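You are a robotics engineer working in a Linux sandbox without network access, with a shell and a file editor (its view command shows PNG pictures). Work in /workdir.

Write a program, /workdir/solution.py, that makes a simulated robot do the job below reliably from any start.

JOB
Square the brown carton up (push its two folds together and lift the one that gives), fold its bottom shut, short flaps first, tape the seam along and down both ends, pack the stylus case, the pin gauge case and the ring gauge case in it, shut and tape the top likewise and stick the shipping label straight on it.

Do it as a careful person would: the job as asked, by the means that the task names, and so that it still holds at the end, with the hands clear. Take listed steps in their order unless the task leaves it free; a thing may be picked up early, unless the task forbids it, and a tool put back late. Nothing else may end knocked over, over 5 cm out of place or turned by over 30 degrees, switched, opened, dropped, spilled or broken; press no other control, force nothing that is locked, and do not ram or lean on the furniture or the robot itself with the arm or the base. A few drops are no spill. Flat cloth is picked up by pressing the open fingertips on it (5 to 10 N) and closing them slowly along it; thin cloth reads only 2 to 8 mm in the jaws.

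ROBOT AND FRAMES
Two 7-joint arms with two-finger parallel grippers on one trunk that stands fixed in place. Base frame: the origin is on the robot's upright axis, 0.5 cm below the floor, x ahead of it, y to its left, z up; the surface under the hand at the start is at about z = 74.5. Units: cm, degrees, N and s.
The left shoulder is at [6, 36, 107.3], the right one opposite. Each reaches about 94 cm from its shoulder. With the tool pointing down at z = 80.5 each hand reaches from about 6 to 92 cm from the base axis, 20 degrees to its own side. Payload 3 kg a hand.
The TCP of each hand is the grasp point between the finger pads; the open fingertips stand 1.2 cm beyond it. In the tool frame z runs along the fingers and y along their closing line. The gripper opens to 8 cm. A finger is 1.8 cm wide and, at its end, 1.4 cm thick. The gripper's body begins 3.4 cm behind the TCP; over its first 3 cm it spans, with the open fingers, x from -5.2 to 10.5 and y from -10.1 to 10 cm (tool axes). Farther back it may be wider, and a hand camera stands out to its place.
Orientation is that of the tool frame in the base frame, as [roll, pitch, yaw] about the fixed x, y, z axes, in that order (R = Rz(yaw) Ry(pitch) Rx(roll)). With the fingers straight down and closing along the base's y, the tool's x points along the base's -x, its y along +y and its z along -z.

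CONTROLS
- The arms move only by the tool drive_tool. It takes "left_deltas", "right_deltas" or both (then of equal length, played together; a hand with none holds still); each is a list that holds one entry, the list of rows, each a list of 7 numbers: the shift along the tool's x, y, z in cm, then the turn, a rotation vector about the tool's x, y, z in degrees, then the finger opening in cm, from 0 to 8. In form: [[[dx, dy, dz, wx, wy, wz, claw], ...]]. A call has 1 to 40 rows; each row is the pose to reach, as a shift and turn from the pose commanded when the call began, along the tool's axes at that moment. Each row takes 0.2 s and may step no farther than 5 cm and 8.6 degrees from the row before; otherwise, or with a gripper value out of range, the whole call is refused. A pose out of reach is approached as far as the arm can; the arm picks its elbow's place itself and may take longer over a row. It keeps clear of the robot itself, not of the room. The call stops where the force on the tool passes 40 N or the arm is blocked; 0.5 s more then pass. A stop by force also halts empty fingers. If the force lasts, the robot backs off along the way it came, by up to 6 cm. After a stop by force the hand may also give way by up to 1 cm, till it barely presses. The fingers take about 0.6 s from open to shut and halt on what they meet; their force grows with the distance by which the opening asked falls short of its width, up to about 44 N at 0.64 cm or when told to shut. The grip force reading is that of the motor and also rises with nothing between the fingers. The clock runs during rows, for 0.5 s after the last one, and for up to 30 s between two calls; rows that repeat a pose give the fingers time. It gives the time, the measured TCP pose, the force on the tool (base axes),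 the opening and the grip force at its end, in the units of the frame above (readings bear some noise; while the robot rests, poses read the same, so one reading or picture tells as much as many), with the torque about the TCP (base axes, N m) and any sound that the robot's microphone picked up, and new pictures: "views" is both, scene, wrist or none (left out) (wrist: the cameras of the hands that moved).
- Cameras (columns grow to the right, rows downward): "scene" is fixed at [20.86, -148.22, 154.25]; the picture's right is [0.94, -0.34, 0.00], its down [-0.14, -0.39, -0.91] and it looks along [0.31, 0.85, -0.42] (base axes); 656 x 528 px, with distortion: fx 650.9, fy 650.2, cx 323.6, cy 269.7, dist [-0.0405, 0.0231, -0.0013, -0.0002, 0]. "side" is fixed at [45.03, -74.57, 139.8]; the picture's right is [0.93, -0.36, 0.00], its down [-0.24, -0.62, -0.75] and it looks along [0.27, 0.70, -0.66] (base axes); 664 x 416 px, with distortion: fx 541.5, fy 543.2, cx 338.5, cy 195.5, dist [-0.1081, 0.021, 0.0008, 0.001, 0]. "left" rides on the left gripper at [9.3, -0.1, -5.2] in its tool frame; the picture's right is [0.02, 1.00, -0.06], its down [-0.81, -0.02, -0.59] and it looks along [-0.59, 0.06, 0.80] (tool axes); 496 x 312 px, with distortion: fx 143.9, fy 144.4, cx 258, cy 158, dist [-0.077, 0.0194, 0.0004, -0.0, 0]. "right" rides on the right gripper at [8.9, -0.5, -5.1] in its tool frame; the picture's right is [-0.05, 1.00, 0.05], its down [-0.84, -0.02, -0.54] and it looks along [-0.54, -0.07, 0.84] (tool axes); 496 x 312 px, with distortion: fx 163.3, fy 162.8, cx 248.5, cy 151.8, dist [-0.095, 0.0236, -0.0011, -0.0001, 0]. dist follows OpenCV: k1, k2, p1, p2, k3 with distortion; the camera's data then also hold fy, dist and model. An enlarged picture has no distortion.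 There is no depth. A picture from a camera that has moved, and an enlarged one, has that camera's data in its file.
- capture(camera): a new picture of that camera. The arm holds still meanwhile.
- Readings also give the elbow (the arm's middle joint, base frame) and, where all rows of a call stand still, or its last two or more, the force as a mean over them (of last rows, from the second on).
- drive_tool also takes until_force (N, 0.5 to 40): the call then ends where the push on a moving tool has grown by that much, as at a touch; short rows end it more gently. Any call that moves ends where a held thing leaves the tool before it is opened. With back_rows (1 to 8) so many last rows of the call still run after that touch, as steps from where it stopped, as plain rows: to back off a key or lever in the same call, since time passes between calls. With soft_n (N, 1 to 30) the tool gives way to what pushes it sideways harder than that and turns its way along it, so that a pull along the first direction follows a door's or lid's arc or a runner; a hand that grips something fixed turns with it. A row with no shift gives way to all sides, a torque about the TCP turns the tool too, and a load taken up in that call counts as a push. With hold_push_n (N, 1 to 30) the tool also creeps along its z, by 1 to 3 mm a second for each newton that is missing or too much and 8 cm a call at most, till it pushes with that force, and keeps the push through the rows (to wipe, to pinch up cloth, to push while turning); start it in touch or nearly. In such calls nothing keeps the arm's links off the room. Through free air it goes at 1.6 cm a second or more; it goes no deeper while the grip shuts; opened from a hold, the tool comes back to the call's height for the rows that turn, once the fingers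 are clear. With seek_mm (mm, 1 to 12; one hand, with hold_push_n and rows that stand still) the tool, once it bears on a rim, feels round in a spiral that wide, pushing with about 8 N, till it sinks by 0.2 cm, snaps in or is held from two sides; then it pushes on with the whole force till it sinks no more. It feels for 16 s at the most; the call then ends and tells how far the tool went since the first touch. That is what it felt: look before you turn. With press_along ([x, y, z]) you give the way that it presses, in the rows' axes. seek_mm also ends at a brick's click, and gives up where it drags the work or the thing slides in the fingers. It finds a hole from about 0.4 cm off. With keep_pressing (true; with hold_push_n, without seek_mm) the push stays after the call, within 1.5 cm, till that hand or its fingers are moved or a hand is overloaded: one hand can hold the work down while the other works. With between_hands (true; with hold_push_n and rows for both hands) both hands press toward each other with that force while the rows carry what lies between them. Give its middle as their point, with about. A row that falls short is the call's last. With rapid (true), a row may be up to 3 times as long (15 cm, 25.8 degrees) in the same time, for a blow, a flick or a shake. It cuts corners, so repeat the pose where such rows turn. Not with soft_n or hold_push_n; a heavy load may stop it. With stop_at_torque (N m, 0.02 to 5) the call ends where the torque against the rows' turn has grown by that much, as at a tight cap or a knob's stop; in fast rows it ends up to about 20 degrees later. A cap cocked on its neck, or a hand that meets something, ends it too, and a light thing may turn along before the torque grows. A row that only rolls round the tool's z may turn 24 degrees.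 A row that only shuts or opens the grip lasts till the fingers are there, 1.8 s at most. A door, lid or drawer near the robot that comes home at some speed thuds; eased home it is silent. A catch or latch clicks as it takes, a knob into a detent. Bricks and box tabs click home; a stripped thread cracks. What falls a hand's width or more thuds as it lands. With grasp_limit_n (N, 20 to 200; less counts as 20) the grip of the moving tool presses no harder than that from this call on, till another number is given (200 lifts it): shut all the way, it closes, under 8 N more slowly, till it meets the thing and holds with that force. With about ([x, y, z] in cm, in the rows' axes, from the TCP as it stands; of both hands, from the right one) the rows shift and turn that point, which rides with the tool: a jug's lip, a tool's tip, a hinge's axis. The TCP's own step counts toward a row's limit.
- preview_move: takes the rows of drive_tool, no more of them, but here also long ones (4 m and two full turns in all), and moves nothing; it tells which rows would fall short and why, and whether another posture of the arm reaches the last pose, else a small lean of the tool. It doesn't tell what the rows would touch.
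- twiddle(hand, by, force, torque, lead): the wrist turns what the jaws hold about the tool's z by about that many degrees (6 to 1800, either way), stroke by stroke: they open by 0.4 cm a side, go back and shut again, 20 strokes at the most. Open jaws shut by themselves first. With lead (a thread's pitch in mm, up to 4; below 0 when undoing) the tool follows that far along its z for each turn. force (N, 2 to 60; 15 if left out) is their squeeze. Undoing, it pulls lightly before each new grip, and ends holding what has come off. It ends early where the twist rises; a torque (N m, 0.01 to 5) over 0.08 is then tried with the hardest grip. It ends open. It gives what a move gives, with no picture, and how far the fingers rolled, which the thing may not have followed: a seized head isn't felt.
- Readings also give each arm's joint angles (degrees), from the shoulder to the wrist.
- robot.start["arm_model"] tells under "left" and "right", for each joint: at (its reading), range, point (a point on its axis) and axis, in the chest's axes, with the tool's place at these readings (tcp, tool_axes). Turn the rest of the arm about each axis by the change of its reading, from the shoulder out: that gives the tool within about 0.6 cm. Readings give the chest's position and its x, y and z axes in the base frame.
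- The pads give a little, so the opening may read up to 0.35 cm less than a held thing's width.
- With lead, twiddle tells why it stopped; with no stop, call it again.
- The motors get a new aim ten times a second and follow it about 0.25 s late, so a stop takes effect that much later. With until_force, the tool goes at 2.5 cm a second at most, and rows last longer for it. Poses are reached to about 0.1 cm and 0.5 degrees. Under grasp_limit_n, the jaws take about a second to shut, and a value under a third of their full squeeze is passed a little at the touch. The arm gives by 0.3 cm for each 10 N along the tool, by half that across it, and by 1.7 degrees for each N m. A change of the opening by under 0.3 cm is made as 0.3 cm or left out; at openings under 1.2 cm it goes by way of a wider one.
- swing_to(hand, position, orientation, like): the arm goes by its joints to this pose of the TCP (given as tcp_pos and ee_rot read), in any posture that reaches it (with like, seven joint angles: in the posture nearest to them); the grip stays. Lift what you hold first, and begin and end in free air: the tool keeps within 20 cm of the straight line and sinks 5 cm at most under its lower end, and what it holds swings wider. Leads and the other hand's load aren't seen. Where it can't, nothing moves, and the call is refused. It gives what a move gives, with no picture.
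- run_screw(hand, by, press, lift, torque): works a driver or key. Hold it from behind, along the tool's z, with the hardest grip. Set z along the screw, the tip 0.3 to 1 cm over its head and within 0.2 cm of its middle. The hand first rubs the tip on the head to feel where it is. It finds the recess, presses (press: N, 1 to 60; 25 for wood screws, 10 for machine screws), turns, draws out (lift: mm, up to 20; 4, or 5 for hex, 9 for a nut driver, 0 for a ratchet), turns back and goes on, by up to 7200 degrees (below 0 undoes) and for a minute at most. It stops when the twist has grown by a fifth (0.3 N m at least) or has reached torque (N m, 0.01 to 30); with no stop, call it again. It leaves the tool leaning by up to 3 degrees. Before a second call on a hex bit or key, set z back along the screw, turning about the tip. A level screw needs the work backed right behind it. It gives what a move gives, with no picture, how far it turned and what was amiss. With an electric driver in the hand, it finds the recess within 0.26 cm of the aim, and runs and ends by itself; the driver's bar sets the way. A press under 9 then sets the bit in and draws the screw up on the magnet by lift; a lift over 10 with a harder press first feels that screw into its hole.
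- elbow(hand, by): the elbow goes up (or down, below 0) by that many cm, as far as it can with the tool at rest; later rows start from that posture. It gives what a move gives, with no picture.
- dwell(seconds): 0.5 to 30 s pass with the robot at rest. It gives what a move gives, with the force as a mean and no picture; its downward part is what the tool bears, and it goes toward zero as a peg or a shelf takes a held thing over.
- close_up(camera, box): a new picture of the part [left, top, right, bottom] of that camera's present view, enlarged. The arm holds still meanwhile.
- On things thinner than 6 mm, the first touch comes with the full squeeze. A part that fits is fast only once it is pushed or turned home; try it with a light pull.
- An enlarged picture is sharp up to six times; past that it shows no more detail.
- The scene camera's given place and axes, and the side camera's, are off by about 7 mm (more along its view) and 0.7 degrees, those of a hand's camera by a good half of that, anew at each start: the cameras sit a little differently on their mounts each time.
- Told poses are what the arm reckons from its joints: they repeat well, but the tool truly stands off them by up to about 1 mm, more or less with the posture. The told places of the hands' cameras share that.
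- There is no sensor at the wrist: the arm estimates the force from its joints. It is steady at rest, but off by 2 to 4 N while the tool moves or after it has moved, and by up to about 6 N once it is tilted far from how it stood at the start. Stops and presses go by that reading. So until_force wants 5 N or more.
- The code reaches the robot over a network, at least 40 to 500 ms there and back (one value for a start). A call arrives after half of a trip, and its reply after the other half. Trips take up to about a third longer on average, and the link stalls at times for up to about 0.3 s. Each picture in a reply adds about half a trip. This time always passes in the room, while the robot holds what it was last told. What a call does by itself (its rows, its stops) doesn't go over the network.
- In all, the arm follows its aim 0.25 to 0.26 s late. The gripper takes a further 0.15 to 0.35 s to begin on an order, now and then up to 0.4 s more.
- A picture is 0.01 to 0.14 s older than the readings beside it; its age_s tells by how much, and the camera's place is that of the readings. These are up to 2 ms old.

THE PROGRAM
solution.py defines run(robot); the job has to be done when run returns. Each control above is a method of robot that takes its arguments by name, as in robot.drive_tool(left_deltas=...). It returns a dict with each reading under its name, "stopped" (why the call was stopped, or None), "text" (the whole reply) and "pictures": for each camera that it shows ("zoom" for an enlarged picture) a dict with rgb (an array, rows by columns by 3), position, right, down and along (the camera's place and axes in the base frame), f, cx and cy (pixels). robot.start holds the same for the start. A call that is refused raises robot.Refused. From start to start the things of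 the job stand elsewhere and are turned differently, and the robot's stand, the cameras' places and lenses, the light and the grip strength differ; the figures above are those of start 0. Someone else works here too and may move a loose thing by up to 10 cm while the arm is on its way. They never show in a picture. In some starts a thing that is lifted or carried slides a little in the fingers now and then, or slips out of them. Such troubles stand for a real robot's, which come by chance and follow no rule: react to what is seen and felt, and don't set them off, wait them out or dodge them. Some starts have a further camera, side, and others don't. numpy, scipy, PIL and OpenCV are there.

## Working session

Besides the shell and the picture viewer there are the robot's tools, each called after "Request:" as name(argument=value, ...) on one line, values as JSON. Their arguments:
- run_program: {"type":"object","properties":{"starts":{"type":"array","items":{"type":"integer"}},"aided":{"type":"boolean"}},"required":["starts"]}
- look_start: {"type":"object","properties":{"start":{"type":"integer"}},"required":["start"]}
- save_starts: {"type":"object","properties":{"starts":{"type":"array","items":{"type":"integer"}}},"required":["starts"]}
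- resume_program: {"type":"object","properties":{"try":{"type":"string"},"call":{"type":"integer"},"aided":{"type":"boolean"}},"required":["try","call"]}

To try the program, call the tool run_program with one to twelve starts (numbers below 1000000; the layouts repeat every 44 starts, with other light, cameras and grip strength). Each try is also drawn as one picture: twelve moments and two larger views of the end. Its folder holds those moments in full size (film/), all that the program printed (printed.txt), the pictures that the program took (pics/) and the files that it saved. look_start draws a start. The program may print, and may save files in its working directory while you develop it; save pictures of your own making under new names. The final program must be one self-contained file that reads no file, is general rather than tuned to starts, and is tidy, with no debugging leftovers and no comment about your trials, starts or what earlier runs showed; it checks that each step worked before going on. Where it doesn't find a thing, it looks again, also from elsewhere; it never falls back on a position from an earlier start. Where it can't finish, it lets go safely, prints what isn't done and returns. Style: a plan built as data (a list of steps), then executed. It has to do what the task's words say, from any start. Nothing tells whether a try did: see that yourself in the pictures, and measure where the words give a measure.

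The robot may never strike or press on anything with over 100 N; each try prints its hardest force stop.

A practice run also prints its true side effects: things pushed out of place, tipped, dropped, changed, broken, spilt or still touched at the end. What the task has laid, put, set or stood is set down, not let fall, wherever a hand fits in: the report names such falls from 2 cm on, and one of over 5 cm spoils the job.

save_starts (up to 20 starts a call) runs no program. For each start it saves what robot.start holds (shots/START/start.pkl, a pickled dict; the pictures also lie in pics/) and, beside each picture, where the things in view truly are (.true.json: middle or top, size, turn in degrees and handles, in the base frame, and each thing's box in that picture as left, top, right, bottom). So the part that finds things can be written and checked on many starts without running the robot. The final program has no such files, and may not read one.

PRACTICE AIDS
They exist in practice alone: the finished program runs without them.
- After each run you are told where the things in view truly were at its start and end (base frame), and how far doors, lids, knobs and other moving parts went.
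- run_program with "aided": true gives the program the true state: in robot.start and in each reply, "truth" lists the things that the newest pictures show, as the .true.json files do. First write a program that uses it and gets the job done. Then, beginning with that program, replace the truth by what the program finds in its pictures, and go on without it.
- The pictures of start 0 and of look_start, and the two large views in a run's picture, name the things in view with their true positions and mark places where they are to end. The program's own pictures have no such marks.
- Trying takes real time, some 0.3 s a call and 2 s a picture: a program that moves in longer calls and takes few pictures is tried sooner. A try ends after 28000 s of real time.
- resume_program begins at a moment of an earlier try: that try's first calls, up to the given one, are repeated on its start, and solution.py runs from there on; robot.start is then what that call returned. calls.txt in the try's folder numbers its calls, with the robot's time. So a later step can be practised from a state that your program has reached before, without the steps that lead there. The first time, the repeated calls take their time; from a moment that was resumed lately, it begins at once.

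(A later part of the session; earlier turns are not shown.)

```bash
cd /workdir && wc -l src/*.py && cat src/60_job.py
```

```text
   127 src/10_geom.py
   152 src/20_rig.py
   140 src/25_shapes.py
   217 src/30_vision.py
   144 src/40_find.py
   280 src/45_ways.py
   108 src/50_bench.py
   392 src/60_job.py
   372 src/70_steps.py
    54 src/90_plan.py
  1986 total


# ---------------------------------------------------------------- looking, travelling and carrying

def twist(hand, T):
    """By how many degrees a pose turns the wrist farther than is easy."""
    arm = bearing(T[:3, 3] - SHOULDER[hand])
    return max(abs(wrap(SIDE[hand] * (bearing(np.cross(T[:3, 1], Z)) - arm) + 30)) - 110, 0)


def underway(A, B, share):
    """A pose between two others that never turns the hand through facing backward."""
    a, b = (cv2.Rodrigues(T[:3, :3] @ down(0).T)[0] for T in (A, B))
    return pose(A[:3, 3] + share * (B[:3, 3] - A[:3, 3]), cv2.Rodrigues(a + share * (b - a))[0] @ down(0))


class Load(namedtuple('Load', 'name grasp values')):
    """A thing in a hand, with the hand's pose in the thing's frame and the values with which it lay."""

    def bodies(self):
        return [apply(inverse(self.grasp), body) for body in KINDS[self.name].bulk(np.r_[0, 0, 0, 0, self.values[4:]])]


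class Worker:
    """Knows the bench and the carton, and moves the hands and the things about between them."""

    def __init__(self, robot):
        self.rig = Rig(robot)
        self.bench = self.size = self.carton = None
        self.state, self.rim = 'flat', 0
        self.held, self.gun_home = {}, None

    def shape(self, state):
        return flat_carton if state == 'flat' else open_carton(self.size, self.rim, state == 'lying')

    def bodies(self):
        return self.shape(self.state)(self.carton)

    def frame(self, yaw=None):
        """The carton's frame; of its two likes the one that points nearest to a yaw."""
        if yaw is not None:
            self.carton[2] = yaw + wrap(self.carton[2] - yaw, 180)
        return frame_of(self.carton)

    def way_to(self, hand, station):
        """A way for a hand and its load over the top of everything on the bench."""
        ceiling = max(np.concatenate(self.bodies())[:, 2].max(), self.carton[3] + 8) + 3
        start, (goal, opening) = self.rig.aim[hand], station
        points = np.concatenate([hand_points(8)] + (self.held[hand].bodies() if hand in self.held else []))

        def raised(T, longest):
            return within(hand, shifted(T, max(ceiling - apply(T, points)[:, 2].min(), 0) * Z), longest)
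        A, B = raised(start, 69), raised(goal, 69)
        return [A] + [(raised(underway(A, B, k / 4), 66), opening) for k in (1, 2, 3)] + [B, goal]

    def travel(self, goals):
        """Take hands to their stations; an arm that can't follow in a line goes by its joints."""
        hands = [hand for hand in goals if max(apart(self.rig.aim[hand], goals[hand][0])) > .5]
        pace = (14, 30) if self.held else (20, 42)
        try:
            if hands:
                self.rig.move({hand: self.way_to(hand, goals[hand]) for hand in hands}, *pace)
        except OutOfReach:
            for hand in sorted(hands, key=lambda hand: -goals[hand][0][2, 3]):
                way = self.way_to(hand, goals[hand])
                if len(hands) > 1:
                    self.travel({hand: goals[hand]})
                else:
                    self.rig.swing(hand, within(hand, shifted(way[-2], 4 * Z), 66))
                    self.rig.move({hand: [(way[-2], goals[hand][1]), way[-1]]}, *pace)

    def lookout(self, hand, aside=0):
        """Where a hand waits and watches the carton."""
        x, y, _, z = self.carton[:4]
        place = [max(x - 18, 38), y + SIDE[hand] * (28 + aside), z + 40]
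        return pose(place, rot(Z, -35 * SIDE[hand]) @ rot(Y, -16) @ down(0)), 0

    def reach(self, hand, goal, opening, route=()):
        """Take one hand to a pose, while the other keeps out of its way and clear of a route of the carton."""
        other = OTHER[hand]
        across = [goal[1, 3]] + [frame[1, 3] + 6 * SIDE[other] for frame in route]
        aside = max(0, *(SIDE[other] * (y - self.carton[1]) + 4 for y in across))
        self.travel({hand: (goal, opening), other: self.lookout(other, aside)})

    def rest(self):
        self.travel({hand: self.lookout(hand) for hand in HANDS})
        for hand in HANDS:
            if np.abs(self.rig.reading[hand + '_joint angles'])[[0, 2, 4]].max() > 75:
                self.rig.swing(hand, self.rig.aim[hand])

    def watch(self, slack=(0, 0, 0), states=()):
        """Step back and see how the carton and the things stand now.

        Slack is for the carton's corners and flaps, and states are others that it may have got into."""
        def match(state):
            _, start = search(self.shape(state), self.carton, 'card', views, 12 + 8 * attempt, range(-36, 37, 6), cell=1)
            return *fit(self.shape(state), start, (3, 3, 15, 0, *slack), 'card', views, (3, 2, 1.4, 1, .6, .4)), state
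        for attempt in range(2):
            self.rest()
            if attempt:
                self.rig.move({hand: shifted(self.rig.aim[hand], [-3, 4 * SIDE[hand], 7]) for hand in HANDS})
            views = [self.rig.look(hand) for hand in HANDS]
            support, values, state = strongest(map(match, (self.state, *states)))
            self.report('carton', support, values, self.shape(state), views)
            if support > .5:
                self.carton, self.state = values, state
                return self.review(views)
        raise Failed('the carton does not stand as it should')

    def report(self, *_):
        pass

    def without(self, views, name):
        """The views with the carton and all things but one left out."""
        others = self.bodies() + self.bench.bulk(set(self.bench.things) - {name, FEEDER})
        return [view.without(others) for view in views]

    def review(self, views):
        """Follow the loose things that are no longer where they were."""
        for name in set(self.bench.things) - {FEEDER}:
            kind, values = KINDS[name], self.bench.things[name]
            clear = [view for view in self.without(views, name) if view.read(view.clear, skin(kind.shape(values))).mean() > .9]
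            if clear:
                here, there = (find_near(kind, values, clear, radius) for radius in (1, 13))
                if there[0] > max(here[0] + .15, .45):
                    self.bench.things[name] = there[1]
                    self.report(name + ' moved', *there, kind.shape, clear)

    def sight(self, hand, name):
        """Look at a thing from a hand near it, and tell how far it is from lying as it did."""
        kind, known = KINDS[name], self.bench.things[name]
        views = self.without([self.rig.look(hand)], name)
        score, values = max((find_near(kind, known, views, radius, radius > 2) for radius in (2, 16)),
                            key=lambda match: match[0] - np.linalg.norm((match[1] - known) * [.01, .01, 0, 0, 0, .04]))
        self.report(name, score, values, kind.shape, views)
        views = [self.rig.look(hand, np.concatenate(kind.shape(values)))]
        support, values = fit(kind.shape, values, [1, 1, 10, 0, .05], kind.colour, views, (.8, .5, .3))
        self.report(name, support, values, kind.shape, views)
        if score + support < 1.1:
            self.seek(name)
            return np.inf
        values[2] = known[2] + wrap(values[2] - known[2], symmetry_of(kind, values))
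        self.bench.things[name] = values
        return np.linalg.norm((values - known) * [1, 1, 1 / 6, 0, 0, 9])

    def seek(self, name):
        """Search the whole bench for a thing."""
        views = self.without(self.overview(), name)
        matches = find_anywhere(KINDS[name], views, self.bench.z, True)
        matches.append(find_near(KINDS[name], self.bench.things[name], views, 22, True))
        self.bench.things[name] = self.identify(name, matches)

    def overview(self):
        """Pictures of the whole bench from both hands, the near part first."""
        views = []
        for pitch in (-8, 18):
            stations = {hand: (pose([38, 24 * SIDE[hand] - 4, 119], rot(Z, yaw) @ rot(Y, -pitch) @ down(0)), 0)
                        for hand, yaw in ((LEFT, -20), (RIGHT, 0))}
            self.rig.move(stations) if views or self.carton is None else self.travel(stations)
            views += [self.rig.look(hand) for hand in HANDS]
        return views

    def identify(self, name, matches):
        """Pick a thing out of its matches in an overview; enlarged pictures decide between close ones."""
        kind, matches = KINDS[name], sorted(matches, key=lambda match: -match[0])
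        rivals = [m for k, m in enumerate(matches) if m[0] > matches[0][0] - .15
                  and all(np.linalg.norm((m[1] - better[1])[:2]) > 4 for better in matches[:k])]
        for k, (score, values) in enumerate(rivals if len(rivals) > 1 else []):
            close = [self.rig.look(hand, np.concatenate(kind.shape(values))) for hand in HANDS]
            support, values = fit(kind.shape, values, [1, 1, 10, 0, .05], kind.colour, close, (1, .6, .4))
            self.report(name + ' rival', support, values, kind.shape, close)
            rivals[k] = score + support, values
        score, values = strongest(rivals)
        self.report(name, score, values, kind.shape, [])
        if score < .3:
            raise Failed(f'the {name} is not to be seen')
        return values

    # ------------------------------------------------------------ loose things

    def hindrance(self, hand, tools, opening, name):
        """What speaks against each of some poses of a hand at a thing."""
        tools = np.array(tools)
        bodies = self.bench.leaflet + self.bodies() + self.bench.bulk(set(self.bench.things) - {name})
        wrists = tools[:, None, :3, 3] - 20.7 * tools[:, None, :3, 2]
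        forearms = wrists + np.linspace(.1, .4, 8)[:, None] * (SHOULDER[hand] + 11 * Z - wrists) - 9 * Z
        points = np.concatenate([spread(tools, hand_points(opening)), forearms], 1)
        return (30 * self.bench.crowding(bodies, points, (0, 1, 2)) ** 3 + 30 * (points[..., 2].min(1) < self.bench.z + .2)
                + strain(hand, tools[:, None], 27, 67) ** 3 / 2 + np.array([twist(hand, T) for T in tools]) / 4)

    def grasps(self, name, by=(0, 0)):
        """Ways to take a thing, shifted or not, as (cost, hand, grasp in its frame, opening), the best first."""
        values = self.bench.things[name] + [*by, 0, 0, 0, 0]
        if name == GUN:
            tool = frame_of(values)[None] @ gun_grasp()
            cost = self.hindrance(RIGHT, tool, 6, name)[0] + 6 * strain(RIGHT, tool, 0, 66) + 99 * values[5]
            return [(cost, RIGHT, gun_grasp(), 6)]
        length, width, height = measures(name, values)
        forms = list(product(range(0, 360, symmetry_of(KINDS[name], values)), range(-45, 21, 5), (0, -12, 12), (-.22, 0, .22)))
        grasps = [level(0, 0, height - .45 + abs(roll) / 30, yaw) @ pose(share * length * X, rot(X, roll) @ rot(Y, -pitch) @ down(0))
                  for yaw, pitch, roll, share in forms]
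        awkward = np.array([abs(pitch) / 20 + abs(roll) / 4 + 3 * (share + .22) for _, pitch, roll, share in forms])
        found = []
        for hand, opening in product(HANDS, (min(width + 3, 8), width + 1.4)):
            costs = self.hindrance(hand, frame_of(values) @ grasps, opening, name) + awkward + (opening < width + 2)
            found += [(cost + (hand == RIGHT), hand, grasp, opening) for cost, grasp in zip(costs, grasps)]
        return sorted(found, key=lambda way: way[0])

    def take(self, name):
        """Pick a thing up. Gives the hand."""
        rig = self.rig
        for hand, load in self.held.items():
            if load.name == name:
                return hand
        for _ in range(8):
            cost, hand, grasp, opening = self.grasps(name)[0]
            if cost > 11:
                self.free_up(name)
                continue
            goal = frame_of(self.bench.things[name]) @ grasp
            self.reach(hand, within(hand, shifted(goal @ pose(-4 * Z), (11 if name == GUN else 5) * Z), 69), 8)
            if self.sight(hand, name) > 1.5:
                continue
            values = self.bench.things[name]
            goal = frame_of(values) @ grasp
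            rig.move({hand: [(goal @ pose(-4 * Z), opening)] * 3})
            if not rig.move({hand: goal}, 6, until_force=12):
                widths = np.array([measures(name, np.r_[values[:5], over])[1] for over in (0, 1)])
                if abs(rig.grip(hand, 0) / widths - 1).min() < .22:
                    self.held[hand] = Load(name, grasp, self.bench.things.pop(name))
                    if name == GUN and self.gun_home is None:
                        self.gun_home = values
                    rig.move({hand: shifted(goal @ pose(-2 * Z), 4 * Z)}, 8)
                    return hand
                rig.grip(hand, opening)
            rig.move({hand: goal @ pose(-5 * Z)})
        raise Failed(f'the {name} could not be picked up')

    def set_down(self, hand, values):
        """Put what a hand holds on the bench."""
        rig, (name, grasp, _) = self.rig, self.held[hand]
        goal = frame_of(values) @ grasp
        self.reach(hand, shifted(goal, 3 * Z), 0)
        rig.move({hand: shifted(goal, -.15 * Z)}, 2.5, until_force=8)
        rig.grip(hand, min(rig.opening(hand) + 3, 8))
        del self.held[hand]
        self.bench.things[name] = values.copy()
        rig.move({hand: rig.aim[hand] @ pose(-6 * Z)})

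    def far_holds(self, name):
        """Ways to drag a thing as (cost, hand, pose in the thing's frame): the gun by its handle's end, a case by its lid."""
        values = self.bench.things[name]
        frame = frame_of(values)
        if name == GUN:
            forms = np.array(list(product((0, 180), range(-35, 36, 5), range(-24, 25, 6) if self.gun_home is None else [0])))
            holds = [pose(BUTT + abs(roll) / 30 * Z, rot(X, roll) @ rot(Y, -pitch) @ down(back + 180 * values[5]))
                     for back, pitch, roll in forms]
            costs = self.hindrance(RIGHT, frame @ holds, 6, name) + abs(forms) @ [.05, .03, .15]
            yield costs.min(), RIGHT, holds[costs.argmin()]
            return
        length, width, height = measures(name, values)
        for hand, share in product(HANDS, (0, -.4, .4)):
            point = apply(frame, [share * (length - width), 0, height])
            yaw = bearing(point - SHOULDER[hand])
            forms = list(product((0, -30, 30), range(0, 41, 5)))
            tools = [touching(rot(Z, yaw + turn) @ rot(Y, -pitch) @ down(0), point, -Z) for turn, pitch in forms]
            costs = self.hindrance(hand, tools, 0, name) + np.abs(forms).sum(1) / 30 + 3 * abs(share)
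            yield costs.min(), hand, inverse(frame) @ tools[costs.argmin()]

    def free_up(self, name):
        """Bring a thing that no hand can pick up to where one can."""
        _, hand, hold = min(self.far_holds(name), key=lambda way: way[0])
        above = shifted(frame_of(self.bench.things[name]) @ hold @ pose(-5 * Z), (14 if name == GUN else 6) * Z)
        self.reach(hand, within(hand, above, 69), 8)
        if self.sight(hand, name) < 1.5:
            (self.right_gun if name == GUN and self.gun_home is not None else self.draw_near)(name, hand, hold)

    def right_gun(self, name, hand, hold):
        """Lift the fallen gun by its handle's end, so that it swings down in a light grip, and lay it back right side up."""
        rig, values = self.rig, self.bench.things[name]
        goal, yaw = frame_of(values) @ hold, bearing(np.cross(hold[:3, 1], Z))
        rig.move({hand: [(goal @ pose(-4 * Z), 6), goal]}, 6)
        rig.grip(hand, 0, grasp_limit_n=20)
        self.held[hand] = Load(name, pose(BUTT, axes(X, Z)), self.bench.things.pop(name))
        rig.move({hand: within(hand, pose(goal[:3, 3] + 31 * Z, down(values[2] + yaw)), 64)}, 8)
        head, turn = frame_of(self.gun_home) @ pose(24.5 * X), down(yaw + 180 * values[5])
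        self.reach(hand, within(hand, head @ pose(32 * Z, turn), 68), 0)
        head[:2, 3] = rig.aim[hand][:2, 3]
        rig.shift(hand, -5 * Z, 1, until_force=5)
        length = rig.tool(hand)[2, 3] - self.bench.z
        rig.move({hand: [head @ pose(rot(Y, slope) @ [-length, 0, BUTT[2]], turn) for slope in range(85, -1, -5)]}, 7)
        rig.grip(hand, 6, grasp_limit_n=200)
        del self.held[hand]
        self.bench.things[name] = np.r_[apply(head, -24.5 * X)[:2], self.gun_home[2:]]
        rig.shift(hand, 6 * Z)

    def draw_near(self, name, hand, hold):
        """Drag a thing toward the robot."""
        rig, values = self.rig, self.bench.things[name]
        goal = frame_of(values) @ hold
        pulls = [-(14 if name == GUN else 9) * heading(bearing(goal[:3, 3] - SHOULDER[hand]) + turn)
                 for turn in (0, -20, 20, -40, 40, -60, 60, -80, 80)]
        points = np.r_[lowest(skin(KINDS[name].bulk(values))), sweep([(goal, 0)])]
        others = self.bench.leaflet + self.bodies() + self.bench.bulk(set(self.bench.things) - {name})
        pull = min(pulls, key=lambda by: min(self.grasps(name, by[:2])[0][0], 15) / 10
                   + self.bench.crowding(others, np.linspace(points, points + by, 6)[1:], (0, 0, 1, 3)).sum())
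        if name == GUN:
            rig.move({hand: [(goal @ pose(-4 * Z), 6), goal]}, 6)
            rig.grip(hand, 0)
        else:
            rig.move({hand: [(shifted(goal, 2 * Z), 0)] * 3})
            rig.shift(hand, -3 * Z, .7, until_force=6)
            rig.shift(hand, -.2 * Z)
        rig.shift(hand, pull, 5)
        rig.grip(hand, 6 * (name == GUN))
        rig.shift(hand, 4 * Z)
        values[:2] += pull[:2]

    def set_aside(self, name, swept):
        """Put a case down where the work doesn't sweep."""
        hand = self.take(name)
        start = self.held[hand].values
        places, room = self.bench.free_places(swept, self.bodies() + self.bench.bulk(self.bench.cases()))
        costs = np.linalg.norm(places - [52, 26 * SIDE[hand], self.bench.z], axis=1) / 8 - room
        options = [(costs[k], np.r_[places[k, :2], start[2] + turn, start[3:]])
                   for k in np.argsort(costs)[:60] for turn in range(-90, 91, 30)] + [(20, start)]
        tools = [frame_of(values) @ self.held[hand].grasp for _, values in options]
        costs = (self.hindrance(hand, tools, 8, name) + [cost for cost, _ in options]
                 + [abs(bearing(np.cross(T[:3, 1], Z))) / 60 for T in tools])
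        self.set_down(hand, options[costs.argmin()][1])

    # ------------------------------------------------------------ the carton's place

    def settle(self, needs, slack=(0, 0, 0)):
        """Bring the carton to a spot with room for the next stage, setting aside cases that are in the way."""
        flat = self.state == 'flat'
        for _ in range(8):
            start = self.carton[:3].copy()
            goal, swept = self.bench.spot(needs, start, 360 if flat else 180)
            there = np.allclose(goal, start)
            self.report('spot', self.bench.cost, goal, None, [])
            if not there:
                footing = lowest(apply(inverse(self.frame()), skin(self.bodies()))) * [1, 1, 0]
                route, crossed = self.bench.route(start, goal, footing)
                swept = np.r_[swept, crossed]
            cases = self.bench.in_the_way(swept)
            if cases:
                self.set_aside(min(cases, key=lambda name: self.grasps(name)[0][0]), swept)
            elif there:
                return
            else:
                (self.drag if flat or self.carton[6] > 75 else self.lead)(route)
                self.carton[:3] = goal
            self.watch(slack)
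        raise Failed('no room could be made for the carton')

    def best_hold(self, holds, route):
        """The hand and the hold on the carton that follow a route most easily."""
        def cost(choice):
            hand, hold = choice
            tools = np.array([self.frame()] + route) @ hold
            return (self.hindrance(hand, tools, 8, None).max() + strain(hand, tools, 27, 55) / 10
                    + max(abs(bearing(np.cross(T[:3, 1], Z))) for T in tools) / 90)
        return min(product(HANDS, holds), key=cost)

    def drag(self, route):
        """Slide the flat or the shut carton along, with the open fingertips pressed on its middle.

        It only follows a turn while it slides, so it is turned in small circles."""
        rig, top = self.rig, (self.rim or .8 + .035 * self.size.width) + FINGERTIP
        hand, hold = self.best_hold([pose(top * Z, down(yaw)) for yaw in range(0, 360, 20)], route)
        self.reach(hand, shifted(self.frame() @ hold, 1.5 * Z), 8, route)
        rig.move({hand: shifted(self.frame() @ hold, -.45 * Z)}, 2)
        frames = [blend(A, B, share) for A, B in zip([self.frame()] + route, route)
                  for share in np.linspace(0, 1, int(apart(A, B)[1] / 2.5) + 2)[1:]]
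        frames = [shifted(frame, heading(22 * apart(self.frame(), frame)[1]) - X) for frame in frames] + route[-1:]
        rig.move({hand: [shifted(frame @ hold, -.45 * Z) for frame in frames]}, 7, 25)
        rig.shift(hand, 4 * Z)

    def lead(self, route):
        """Slide the standing carton along by one of its long flaps."""
        rig, size = self.rig, self.size
        aside = (size.width / 2 + .2) * sin(self.carton[4]) - (size.flap - 1.2) * sin(self.carton[6])
        holds = [pose([0, side * aside, self.rim + size.flap - 1.2], down(yaw)) for side in (1, -1) for yaw in (0, 180)]
        hand, hold = self.best_hold(holds, route)
        self.reach(hand, shifted(self.frame() @ hold, 4 * Z), 4, route)
        rig.move({hand: self.frame() @ hold}, 6)
        if not .15 < rig.grip(hand, 0) < .9:
            raise Failed('the flap is not between the fingers')
        rig.move({hand: [shifted(frame @ hold, .5 * Z) for frame in [self.frame()] + route] + [route[-1] @ hold]}, 7, 25)
        rig.grip(hand, 4)
        rig.shift(hand, 5 * Z)
```

```bash
cd /workdir && cat src/70_steps.py src/90_plan.py
```

```text
# ---------------------------------------------------------------- the steps

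CREASING = 5  # seconds for which a crease is held, so that it sets
WORK = block(range(30, 79), range(-40, 17), (0,))  # where both arms can work on the carton


class Packer(Worker):
    """The steps of the plan. Each starts from what it sees and raises Failed unless it has worked."""

    def measure_carton(self):
        """Find the flat carton, feel the bench's height through it and true up both cameras on it."""
        rig = self.rig
        views = self.overview()
        for view in views[:2]:
            view.balance(block(range(40, 85), range(-70, 20), (74.5,)))
        self.carton = read_slots(views, find_flat_carton(views[:2]))
        middle = self.carton[[0, 1, 3]]
        self.reach(RIGHT, pose(middle + 5 * Z, down(wrap(self.carton[2], 180))), 8)
        if not rig.shift(RIGHT, -6 * Z, 1.5, until_force=7):
            raise Failed('the carton was not felt')
        rig.shift(RIGHT, -.3 * Z)
        self.carton[3] = rig.tool(RIGHT)[2, 3] - FINGERTIP - .8 - .035 * self.carton[6]
        rig.shift(RIGHT, 4 * Z)
        close = []
        for hand, (turn, distance) in product((RIGHT, LEFT), ((-1, 27), (0, 21), (1, 39))):
            yaw = bearing(middle - SHOULDER[hand]) + 36 * turn
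            self.reach(hand, within(hand, eyeing(middle + 8 * turn * heading(yaw + 90), yaw, 30, distance), 64), 8)
            close.append(rig.look(hand, middle + .8 * (np.concatenate(self.bodies()) - middle)))
        for pictures in (views + close, close):
            support, self.carton = calibrate(pictures, self.carton)
            self.carton = read_slots(close, self.carton)
        self.report('carton', support, self.carton, flat_carton, close)
        if support < .8 or np.linalg.norm(self.carton[:2] - middle[:2]) > 4:
            raise Failed('the pictures of the carton disagree')
        length, breadth, width = self.carton[4:]
        self.size = Size(length - width, width, breadth - width - .15)

    def survey_bench(self):
        """Find the tools, the cases, the leaflet and the bench's edge."""
        views, z, things = self.overview(), self.carton[3], {}
        views = [view.without(self.bodies()) for view in views]
        edge = find_edge(views[:2], self.carton)
        for name, kind in KINDS.items():
            things[name] = self.identify(name, find_anywhere(kind, views, z))
            views = [view.without((kind.shape if name == FEEDER else kind.bulk)(things[name])) for view in views]
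        self.bench = Bench(z, edge, find_leaflet(views[2:], z), find_clutter(views, z), things)

    def clear_bench(self):
        """Park the cases beside the work, the easiest first, while no standing carton is in the arms' way."""
        for _ in CASES:
            costs = {name: self.grasps(name)[0][0] for name in CASES}
            cases = [name for name in CASES if costs[name] > 4 or name in self.bench.in_the_way(WORK + self.bench.z * Z)]
            if cases:
                self.set_aside(min(cases, key=costs.get), WORK + self.bench.z * Z)

    def square_up(self):
        """Push the two folds together, lift the one that gives and bend the carton past square."""
        rig, size = self.rig, self.size
        self.watch()
        self.settle(needs_to_open(size))
        frame = self.frame()
        e = frame[:3, 0]

        def both(stations, speed, **options):
            return rig.move(placed(frame, dict(zip(HANDS, map(list, zip(*stations))))), speed, **options)

        def squeezing(by, lift):
            return stop_fold(size, by + .2), lift_fold(size, 2, (.2 - by) * X + lift * Z)
        self.travel(placed(frame, {hand: moved(station, 3 * Z) for hand, station in zip(HANDS, squeezing(-1.2, 0))}))
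        both([squeezing(-1.2, .05)], 5)
        lift = .1 + rig.aim[RIGHT][2, 3] - rig.tool(RIGHT)[2, 3]
        by, push = 0, 0
        while push < 5:
            by += .15
            if by > 1.3:
                raise Failed('the folds are not felt')
            both([squeezing(by, lift)], 2)
            push = (rig.force(RIGHT) - rig.force(LEFT)) @ e / 2
        both([squeezing(by + .05, 2)], 2)
        both([squeezing(by + .7, 2)], .7)
        arc = [(stop_fold(size, np.interp(corner, (12, 40, 64), (by + .9, by + .2, .1)), corner),
                lift_fold(size, corner, -np.interp(corner, (12, 30, 76), (by + .3, .3, .1)) * (X * cos(corner) + Z * sin(corner))))
               for corner in range(12, 77, 4)]
        if both(arc[:9], 5, until_force=14):
            raise Failed('the fold does not give')
        both(arc[9:], 3)
        press = .6
        for _ in range(2):
            rig.move({RIGHT: placed(frame, lift_fold(size, 77, -press * Z))}, 2)
            press += np.clip((16 - rig.force(RIGHT)[2]) * .035, -.4, .4)
        if rig.force(RIGHT)[2] < 7:
            raise Failed('the carton has not risen')
        both([(stop_fold(size, (77 - corner) / 8, 76), lift_fold(size, corner, -press * Z)) for corner in range(78, 91, 4)], 3)
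        rig.move({LEFT: placed(frame, [moved(stop_fold(size, -5, 76), 2 * Z), moved(stop_fold(size, -13), 16 * Z)])})
        corners = [*range(90, 131, 5), 131, 131, *range(130, 54, -5)]
        depths = [press - .25 * ramp(c, 110, 120) for c in corners[:11]] + [np.interp(c, (75, 95), (.1, press - .25)) for c in corners[11:]]
        bending = [placed(frame, lift_fold(size, corner, -depth * Z)) for corner, depth in zip(corners, depths)]
        rig.move({RIGHT: bending[:11]}, 7)
        rig.move({RIGHT: bending[11:]}, 7)
        rig.shift(RIGHT, 2 * e + 3 * Z)
        self.state, self.rim = 'lying', size.flap + size.height
        self.carton = np.r_[apply(frame, (cos(57) - 1) * size.width / 2 * X)[:2], self.carton[2:4], 57, 0, 0]
        self.watch((20, 0, 0))

    def stand_up(self):
        """Stand the carton on its top flaps, by one of its bottom flaps."""
        rig, size, frame, corner = self.rig, self.size, self.frame(), self.carton[4]
        pinch = frame @ raise_tube(size, corner, 90, 0)
        self.travel({RIGHT: (pinch @ pose(-4 * Z), 3.5)})
        rig.move({RIGHT: pinch}, 6)
        if not .15 < rig.grip(RIGHT, 0) < .9:
            raise Failed('the flap is not between the fingers')
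        rig.move({RIGHT: [frame @ raise_tube(size, np.interp(tilt, (0, 90), (66, corner)), tilt, 3.5)
                          for tilt in range(90, -1, -10)]}, 8, 25)
        rig.move({RIGHT: frame @ raise_tube(size, 66, 0, -.3)}, 1.5, until_force=5)
        rig.grip(RIGHT, 3.5)
        rig.shift(RIGHT, 5 * Z)
        self.state, self.carton[4] = 'standing', 66
        self.watch((20, 0, 0))

    def fold_shorts(self):
        """Crease both short flaps at once, which also pulls the carton square."""
        rig, size, rim = self.rig, self.size, self.rim
        self.settle(needs_for_shorts(size, rim), (10, 0, 0))
        frame = self.frame(90)

        def both(*steps):
            return placed(frame, {hand: [push_short(size, rim, hand, *step) for step in steps] for hand in HANDS})
        self.travel({hand: way[0] for hand, way in both((0, 4.5)).items()})
        rig.move(both((0, 1.2), (0, 0)), 2.5)
        idle = rig.force(LEFT) + rig.force(RIGHT)
        rig.move(both(*((bend, 0) for bend in range(8, 117, 9))), 2.5)
        rig.wait(CREASING)
        resistance = (rig.force(LEFT) + rig.force(RIGHT) - idle)[2]
        rig.move(both(*((bend, 0) for bend in (100, 85, 70, 55))), 2.5)
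        rig.move({hand: shifted(rig.aim[hand], SIDE[hand] * 4 * frame[:3, 0] + 3 * Z) for hand in HANDS}, 8)
        self.carton[4:6] = 88, 62 if rim > size.height + 1 else 55
        self.watch((5, 0, 0))
        if resistance < 6 or self.carton[4] < 82:
            raise Failed('the short flaps are not folded')

    def fold_longs(self):
        """Crease both long flaps over the short ones, which the left hand holds down at first."""
        rig, size, rim = self.rig, self.size, self.rim
        self.settle(needs_to_seal(size, rim, gun_grasp()), (5, 0, 0))
        frame, upright = self.frame(15), min(self.carton[6], 0)

        def riding(hand, bends, off=None):
            return placed(frame, [ride_long(size, rim, hand, bend, off) for bend in bends])
        holding = placed(frame, hold_shorts(size, rim, self.carton[5]))
        self.travel({LEFT: moved(holding[0], 2 * Z), RIGHT: riding(RIGHT, [upright], 1.5)[0]})
        rig.move({RIGHT: riding(RIGHT, [upright], -.55)}, 3)
        rig.move({LEFT: holding}, 2.5)
        rig.move({RIGHT: riding(RIGHT, np.linspace(upright, 38, 5))}, 3)
        if np.linalg.norm(rig.force(RIGHT)) > 19:
            raise Failed('a short flap blocks the long one')
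        rig.shift(LEFT, 11 * Z, 10)
        self.travel({LEFT: self.lookout(LEFT)})
        for hand, first in ((RIGHT, 40), (LEFT, upright)):
            if hand == LEFT:
                self.travel({LEFT: riding(LEFT, [first], 1.5)[0], RIGHT: self.lookout(RIGHT)})
            rig.move({hand: riding(hand, (*np.arange(first, 88, 10), 90))}, 3, 20)
            rig.wait(CREASING)
            rig.move({hand: riding(hand, (80, 70, 60), 0) + riding(hand, [50], .5) + riding(hand, [35], 2)}, 6)
        self.carton[4:] = 88, 85, 33
        self.watch((3, 0, 20))
        if self.carton[6] < 18:
            raise Failed('the long flaps have not stayed down')

    def raise_gun(self):
        """Hold the tape gun upright beside the carton and see how it sits in the fingers."""
        rig = self.rig
        self.take(GUN)
        rig.shift(RIGHT, 8 * (Z - X), 10)
        self.travel({RIGHT: placed(self.frame(15), show_gun(self.size, gun_grasp()))})
        tool = rig.tool(RIGHT)

        def shape(values):
            return [apply(tool @ inverse(gun_grasp(*values)), part) for part in GUN_PARTS]
        points = np.concatenate(shape(()))
        self.travel({LEFT: (within(LEFT, eyeing(points.mean(0), self.carton[2] - 45, 60, 31), 66), 8)})
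        rig.look(LEFT)
        views = [rig.look(LEFT, points)]
        support, values = strongest(fit(shape, (along, 2.6, droop), (2, .6, 8), 'black', views, (2, 1.4, 1, .6, .4))
                                    for along, droop in product((5, 3), (2, 8, 13, 18)))
        self.report('grasp', support, values, shape, views)
        if support < .4:
            raise Failed('the tape gun is not seen in the fingers')
        self.held[RIGHT] = self.held[RIGHT]._replace(grasp=gun_grasp(*values))
        return gun_grasp(*values)

    def tape_seam(self):
        """Hold the long flaps shut and run the tape up the far end, along the seam and down the near end."""
        rig, size, rim = self.rig, self.size, self.rim
        grasp = self.raise_gun()
        frame = self.frame(15)
        seam = frame[:3, 0]
        course, shutting = tape_course(size, rim), placed(frame, hold_longs(size, rim, min(self.carton[6], 60)))

        def roll(part, pressed=0, speed=2.5, spin=25, sound=''):
            way = placed(frame, [roll_tape(grasp, *station) for station in course[part]])
            rig.heard = ''
            rig.move({RIGHT: [moved(station, pressed) for station in way]}, speed, spin)
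            if sound not in rig.heard or 'snap' in rig.heard and sound != 'snap':
                raise Failed('the tape has not been cut' if sound == 'snap' else 'the tape has not stuck')
        self.travel({LEFT: moved(shutting[0], 2 * Z)})
        rig.move({LEFT: shutting}, 2.5)
        rig.call('elbow', hand=LEFT, by=12)
        rig.press(LEFT, -Z, 5)
        roll('start', speed=8)
        roll('up', rig.press(RIGHT, -seam, 5.5, .45, 'rip') - .3 * seam, sound='rip')
        roll('onto')
        pressed = rig.press(RIGHT, -Z, 9)
        roll('first', pressed)
        rig.move({LEFT: placed(frame, [moved(hold_longs(size, rim)[-1], by) for by in ([-1, .5, .7], [-4, 16, 2])]
                               + [moved(steady(size, rim), by) for by in ([0, 8, 6], Z, 0)])}, 10)
        rig.press(LEFT, -Z, 18, .25)
        roll('along', pressed, 4, sound='rip')
        roll('round')
        pressed = rig.press(RIGHT, seam, 5.5, .35, 'rip') + .25 * seam
        roll('down', pressed, sound='rip')
        roll('cut', pressed, spin=12, sound='snap')
        roll('off', speed=6)
        self.carton[4:] = 90, 90, 88
        self.travel({RIGHT: placed(frame, show_gun(size, grasp))})
        rig.move({LEFT: placed(frame, moved(steady(size, rim), [0, 2, 5]))}, 6)

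    def return_gun(self):
        """Lay the tape gun where it lay."""
        self.set_down(self.take(GUN), self.gun_home)
        self.watch((0, 0, 15))

    def turn_over(self):
        """Take the carton between both hands and roll it onto its taped bottom."""
        rig, size, frame = self.rig, self.size, self.frame(15)
        diagonal = bearing(np.add(size, .8))
        turn = 90 - diagonal - self.carton[2]

        def both(*steps):
            return placed(frame, {hand: [roll_over(size, hand, *step) for step in steps] for hand in HANDS})
        self.travel({hand: way[0] for hand, way in both((0, 0, 0, 3.5)).items()})
        idle = rig.squeeze()
        for off in (-.3, -.5, -.7, -.9):
            rig.move(both((0, 0, 0, off)), 2)
            if rig.squeeze() - idle > 6:
                break
        else:
            raise Failed('the carton is not between the hands')
        rig.move(both(*((share * turn, 0, 10, off) for share in np.linspace(0, 1, 8)),
                      *((turn, roll, 10, off) for roll in range(10, 181, 10)), (turn, 180, 2, off)), 6, 25)
        rig.move(both((turn, 180, 0, off)), 2.5)
        rig.move({hand: [(rig.aim[hand], 6)] * 3 + [way[0][0]] for hand, way in both((turn, 180, 0, 3.5)).items()}, 4)
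        self.rim, self.carton[2], self.carton[4:] = size.height + .2, 90 + diagonal, (90, 0, 0)
        self.watch()

    def bend_top(self, station, long, there, back):
        """Take both hands through their stations on two facing top flaps, hold them and let them go."""
        def both(steps):
            return placed(self.frame(135), {hand: [station(self.size, hand, long, *step) for step in steps] for hand in HANDS})
        self.travel({hand: way[0] for hand, way in both(there).items()})
        self.rig.move(both(there), 6)
        self.rig.wait(CREASING)
        self.rig.move(both(back), 6)

    def spread_top(self):
        """Bend the top flaps wide open, so that a hand gets deep enough to set the cases down."""
        self.settle(needs_to_pack(self.size))
        for long in (0, 1):
            self.bend_top(spread_flap, long, [(0, 1.5), *((flare, 0) for flare in range(0, 141, 10))], [(125, 0), (110, 0), (90, .5), (70, 1)])
        self.carton[5:] = -75
        self.watch((0, 15, 15))
        if self.carton[5:].max() > -55:
            raise Failed('the top flaps have not stayed open')

    def pack(self, name):
        """Lower a case into the carton until it or the hand touches."""
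        rig = self.rig
        hand = self.take(name)
        goals = self.frame(135) @ list(berths(self.size, *self.held[hand]))
        goal = min(goals, key=lambda T: twist(hand, T) + strain(hand, shifted(T, 12 * Z)[None], 27, 55))
        self.reach(hand, shifted(goal, 9 * Z), 0)
        rig.move({hand: shifted(goal, -.4 * Z)}, 2.5, until_force=7)
        self.report('berth', rig.tool(hand)[2, 3] - goal[2, 3], (rig.tool(hand) @ inverse(self.held[hand].grasp))[2] - [0, 0, 0, self.bench.z + FLOOR], None, [])
        peek(rig, self.carton[[0,1,3]] + 10*Z, 16); rig.look(hand) # dev
        if rig.tool(hand)[2, 3] > goal[2, 3] + 1.2:
            raise Failed(f'the {name} does not go in')
        rig.grip(hand, rig.opening(hand) + .9)
        del self.held[hand]
        rig.shift(hand, 7 * Z, 6)
        self.watch((0, 10, 10))

    def gather_top(self):
        """Bend the top flaps upright again, the long ones first, since upright short ones would block them."""
        for long in (1, 0):
            self.bend_top(gather_flap, long, [(78, 2), *((flare, 0) for flare in np.linspace(78, -17, 12))], [(5, 1.5)])
            self.carton[5 + long] = -1
        self.watch((0, 15, 15))
        if abs(self.carton[5:]).max() > 20:
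            raise Failed('the top flaps do not stand upright')

    def find_label(self, values, radius):
        """See the label lie near a place."""
        middle = values[[0, 1, 3]]
        self.reach(LEFT, within(LEFT, eyeing(middle, bearing(middle - SHOULDER[LEFT]), 34, 25), 66), 8)
        score, values = find_near(LABEL, values, [self.rig.look(LEFT)], radius)
        views = [self.rig.look(LEFT, np.concatenate(LABEL.shape(values)))]
        support, values = fit(LABEL.shape, upright_at(*values[:4]), [1, 1, 10], LABEL.colour, views, (.8, .5, .3))
        self.report('shipping label', score, values, LABEL.shape, views)
        self.report('shipping label', support, values, LABEL.shape, [])
        if min(score, support) < .5:
            raise Failed('the label is not to be seen')
        values[2] = wrap(values[2], 180)
        return values

    def fetch_label(self):
        """Pinch the end of the label that stands out from the feeder and draw it off."""
        rig, feeder = self.rig, self.bench.things[FEEDER]
        label, carton = self.find_label(upright_at(*feeder[:3], feeder[3] + FEEDER_TOP), 12), self.carton.copy()
        self.settle(needs_to_label(self.size, frame_of(label)))
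        if (self.carton != carton).any():
            label = self.find_label(label, 12)
        way = list(frame_of(label) @ peel_label((-4, 1), (-3.5, -1.3), (-.4, -1.3), (0, 0), (-.6, 1.5), (-2.5, 6), (-2.5, 11)))
        self.reach(LEFT, way[0], 2.5)
        rig.move({LEFT: way[1:4]}, 3)
        rig.grip(LEFT, 0)
        rig.move({LEFT: way[4:]}, 3)
        view = rig.look(LEFT)
        self.report('left on feeder', view.read(view.tint(LABEL.colour), skin(LABEL.shape(label))).mean(), label, LABEL.shape, [view])
        if view.read(view.tint(LABEL.colour), apply(frame_of(label), block(range(-2, 5), range(-3, 4), (0,)))).mean() > .5:
            raise Failed('the label has stayed on the feeder')

    def stick_label(self):
        """Lay the label on the carton. It clings to the fingers, so the right hand holds it down while they let go."""
        rig, frame = self.rig, self.frame(0) @ label_place(self.size)
        laying = placed(frame, lay_label())
        self.reach(LEFT, *laying[0])
        rig.move({LEFT: laying}, 3)
        pinning = placed(frame, [moved(pin_label(), by) for by in ([2, -12, 3], 1.5 * Z, 0)])
        self.travel({RIGHT: pinning[0]})
        rig.move({RIGHT: pinning}, 6)
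        rig.press(RIGHT, -Z, 10)
        rig.grip(LEFT, 1.5)
        rig.move({LEFT: [rig.aim[LEFT] @ pose(-Z), shifted(rig.aim[LEFT], Z - 6 * frame[:3, 0])]}, 1.5)
        rig.move({RIGHT: pinning[1::-1]}, 8)

    def smooth_label(self):
        """Press the label on from end to end, and see that it lies straight."""
        frame = self.frame(0) @ label_place(self.size)
        dabs = [frame @ pose([along, 0, FINGERTIP + up], down(0)) for along in (4, 0, -4) for up in (1, *[-.4] * 6, 1)]
        self.reach(LEFT, dabs[0], 2.5)
        self.rig.move({LEFT: dabs[:7]}, 3); peek(self.rig, frame[:3, 3], 15); dabs = dabs[7:] # dev
        self.rig.move({LEFT: dabs}, 3)
        meant = upright_at(*frame[:2, 3], self.carton[2], frame[2, 3])
        if (abs(self.find_label(meant, 5) - meant)[:3] > [2.5, 2.5, 6]).any():
            raise Failed('the label does not lie straight')

    def recover(self):
        """After a mishap: note where a load has slipped out, back away, put down what is still held and look."""
        rig = self.rig
        for hand, (name, grasp, values) in list(self.held.items()):
            if rig.opening(hand) < 1:
                frame = rig.tool(hand) @ inverse(grasp)
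                self.bench.things[name] = np.r_[frame[:2, 3], bearing(np.cross(frame[:3, 1], Z)), values[3:]]
                del self.held[hand]
        rig.move({hand: (rig.aim[hand], 0 if hand in self.held else max(rig.claw[hand], 3)) for hand in HANDS}, grasp_limit_n=200)
        rig.move({hand: shifted(rig.aim[hand] @ pose(-3 * Z), 2 * Z) for hand in HANDS}, 5)
        for hand, (name, _, values) in list(self.held.items()):
            self.set_down(hand, self.gun_home if name == GUN else values)
        if self.bench:
            self.watch(10 * (self.carton[4:] != 0) * [1, 0, 1] * (self.state != 'flat'), ['standing'] * (self.state == 'lying'))


# ---------------------------------------------------------------- the plan

Step = namedtuple('Step', 'what action arguments', defaults=[()])
PLAN = [
    Step('measure the flat carton', Packer.measure_carton),
    Step('survey the bench', Packer.survey_bench),
    Step('clear room for the work', Packer.clear_bench),
    Step('square the carton up', Packer.square_up),
    Step('stand it bottom up', Packer.stand_up),
    Step('fold the short bottom flaps', Packer.fold_shorts),
    Step('fold the long bottom flaps', Packer.fold_longs),
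    Step('tape the bottom', Packer.tape_seam),
    Step('put the tape gun back', Packer.return_gun),
    Step('turn the carton over', Packer.turn_over),
    Step('spread the top flaps', Packer.spread_top),
    Step('pack the stylus case', Packer.pack, (STYLI,)),
    Step('pack the pin gauge case', Packer.pack, (PINS,)),
    Step('pack the ring gauge case', Packer.pack, (RING,)),
    Step('raise the top flaps', Packer.gather_top),
    Step('fold the short top flaps', Packer.fold_shorts),
    Step('fold the long top flaps', Packer.fold_longs),
    Step('tape the top', Packer.tape_seam),
    Step('put the tape gun back', Packer.return_gun),
    Step('peel the label off the feeder', Packer.fetch_label),
    Step('stick the label on', Packer.stick_label),
    Step('press the label down', Packer.smooth_label),
    Step('take the hands clear', Packer.rest),
]
ATTEMPTS = 3


def carry_out(packer, step):
    """Try a step until it works, and tell whether it did."""
    for _ in range(ATTEMPTS):
        try:
            step.action(packer, *step.arguments)
            return True
        except Failed as failure:
            print(f'Could not {step.what}: {failure}.')
        try:
            packer.recover()
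        except Failed as failure:
            print(f'Could not step back: {failure}.')
    return False


def run(robot):
    packer = Packer(robot)
    for done, step in enumerate(PLAN):
        if not carry_out(packer, step):
            print('Not done: ' + '; '.join(left.what for left in PLAN[done:]) + '.')
            return
```

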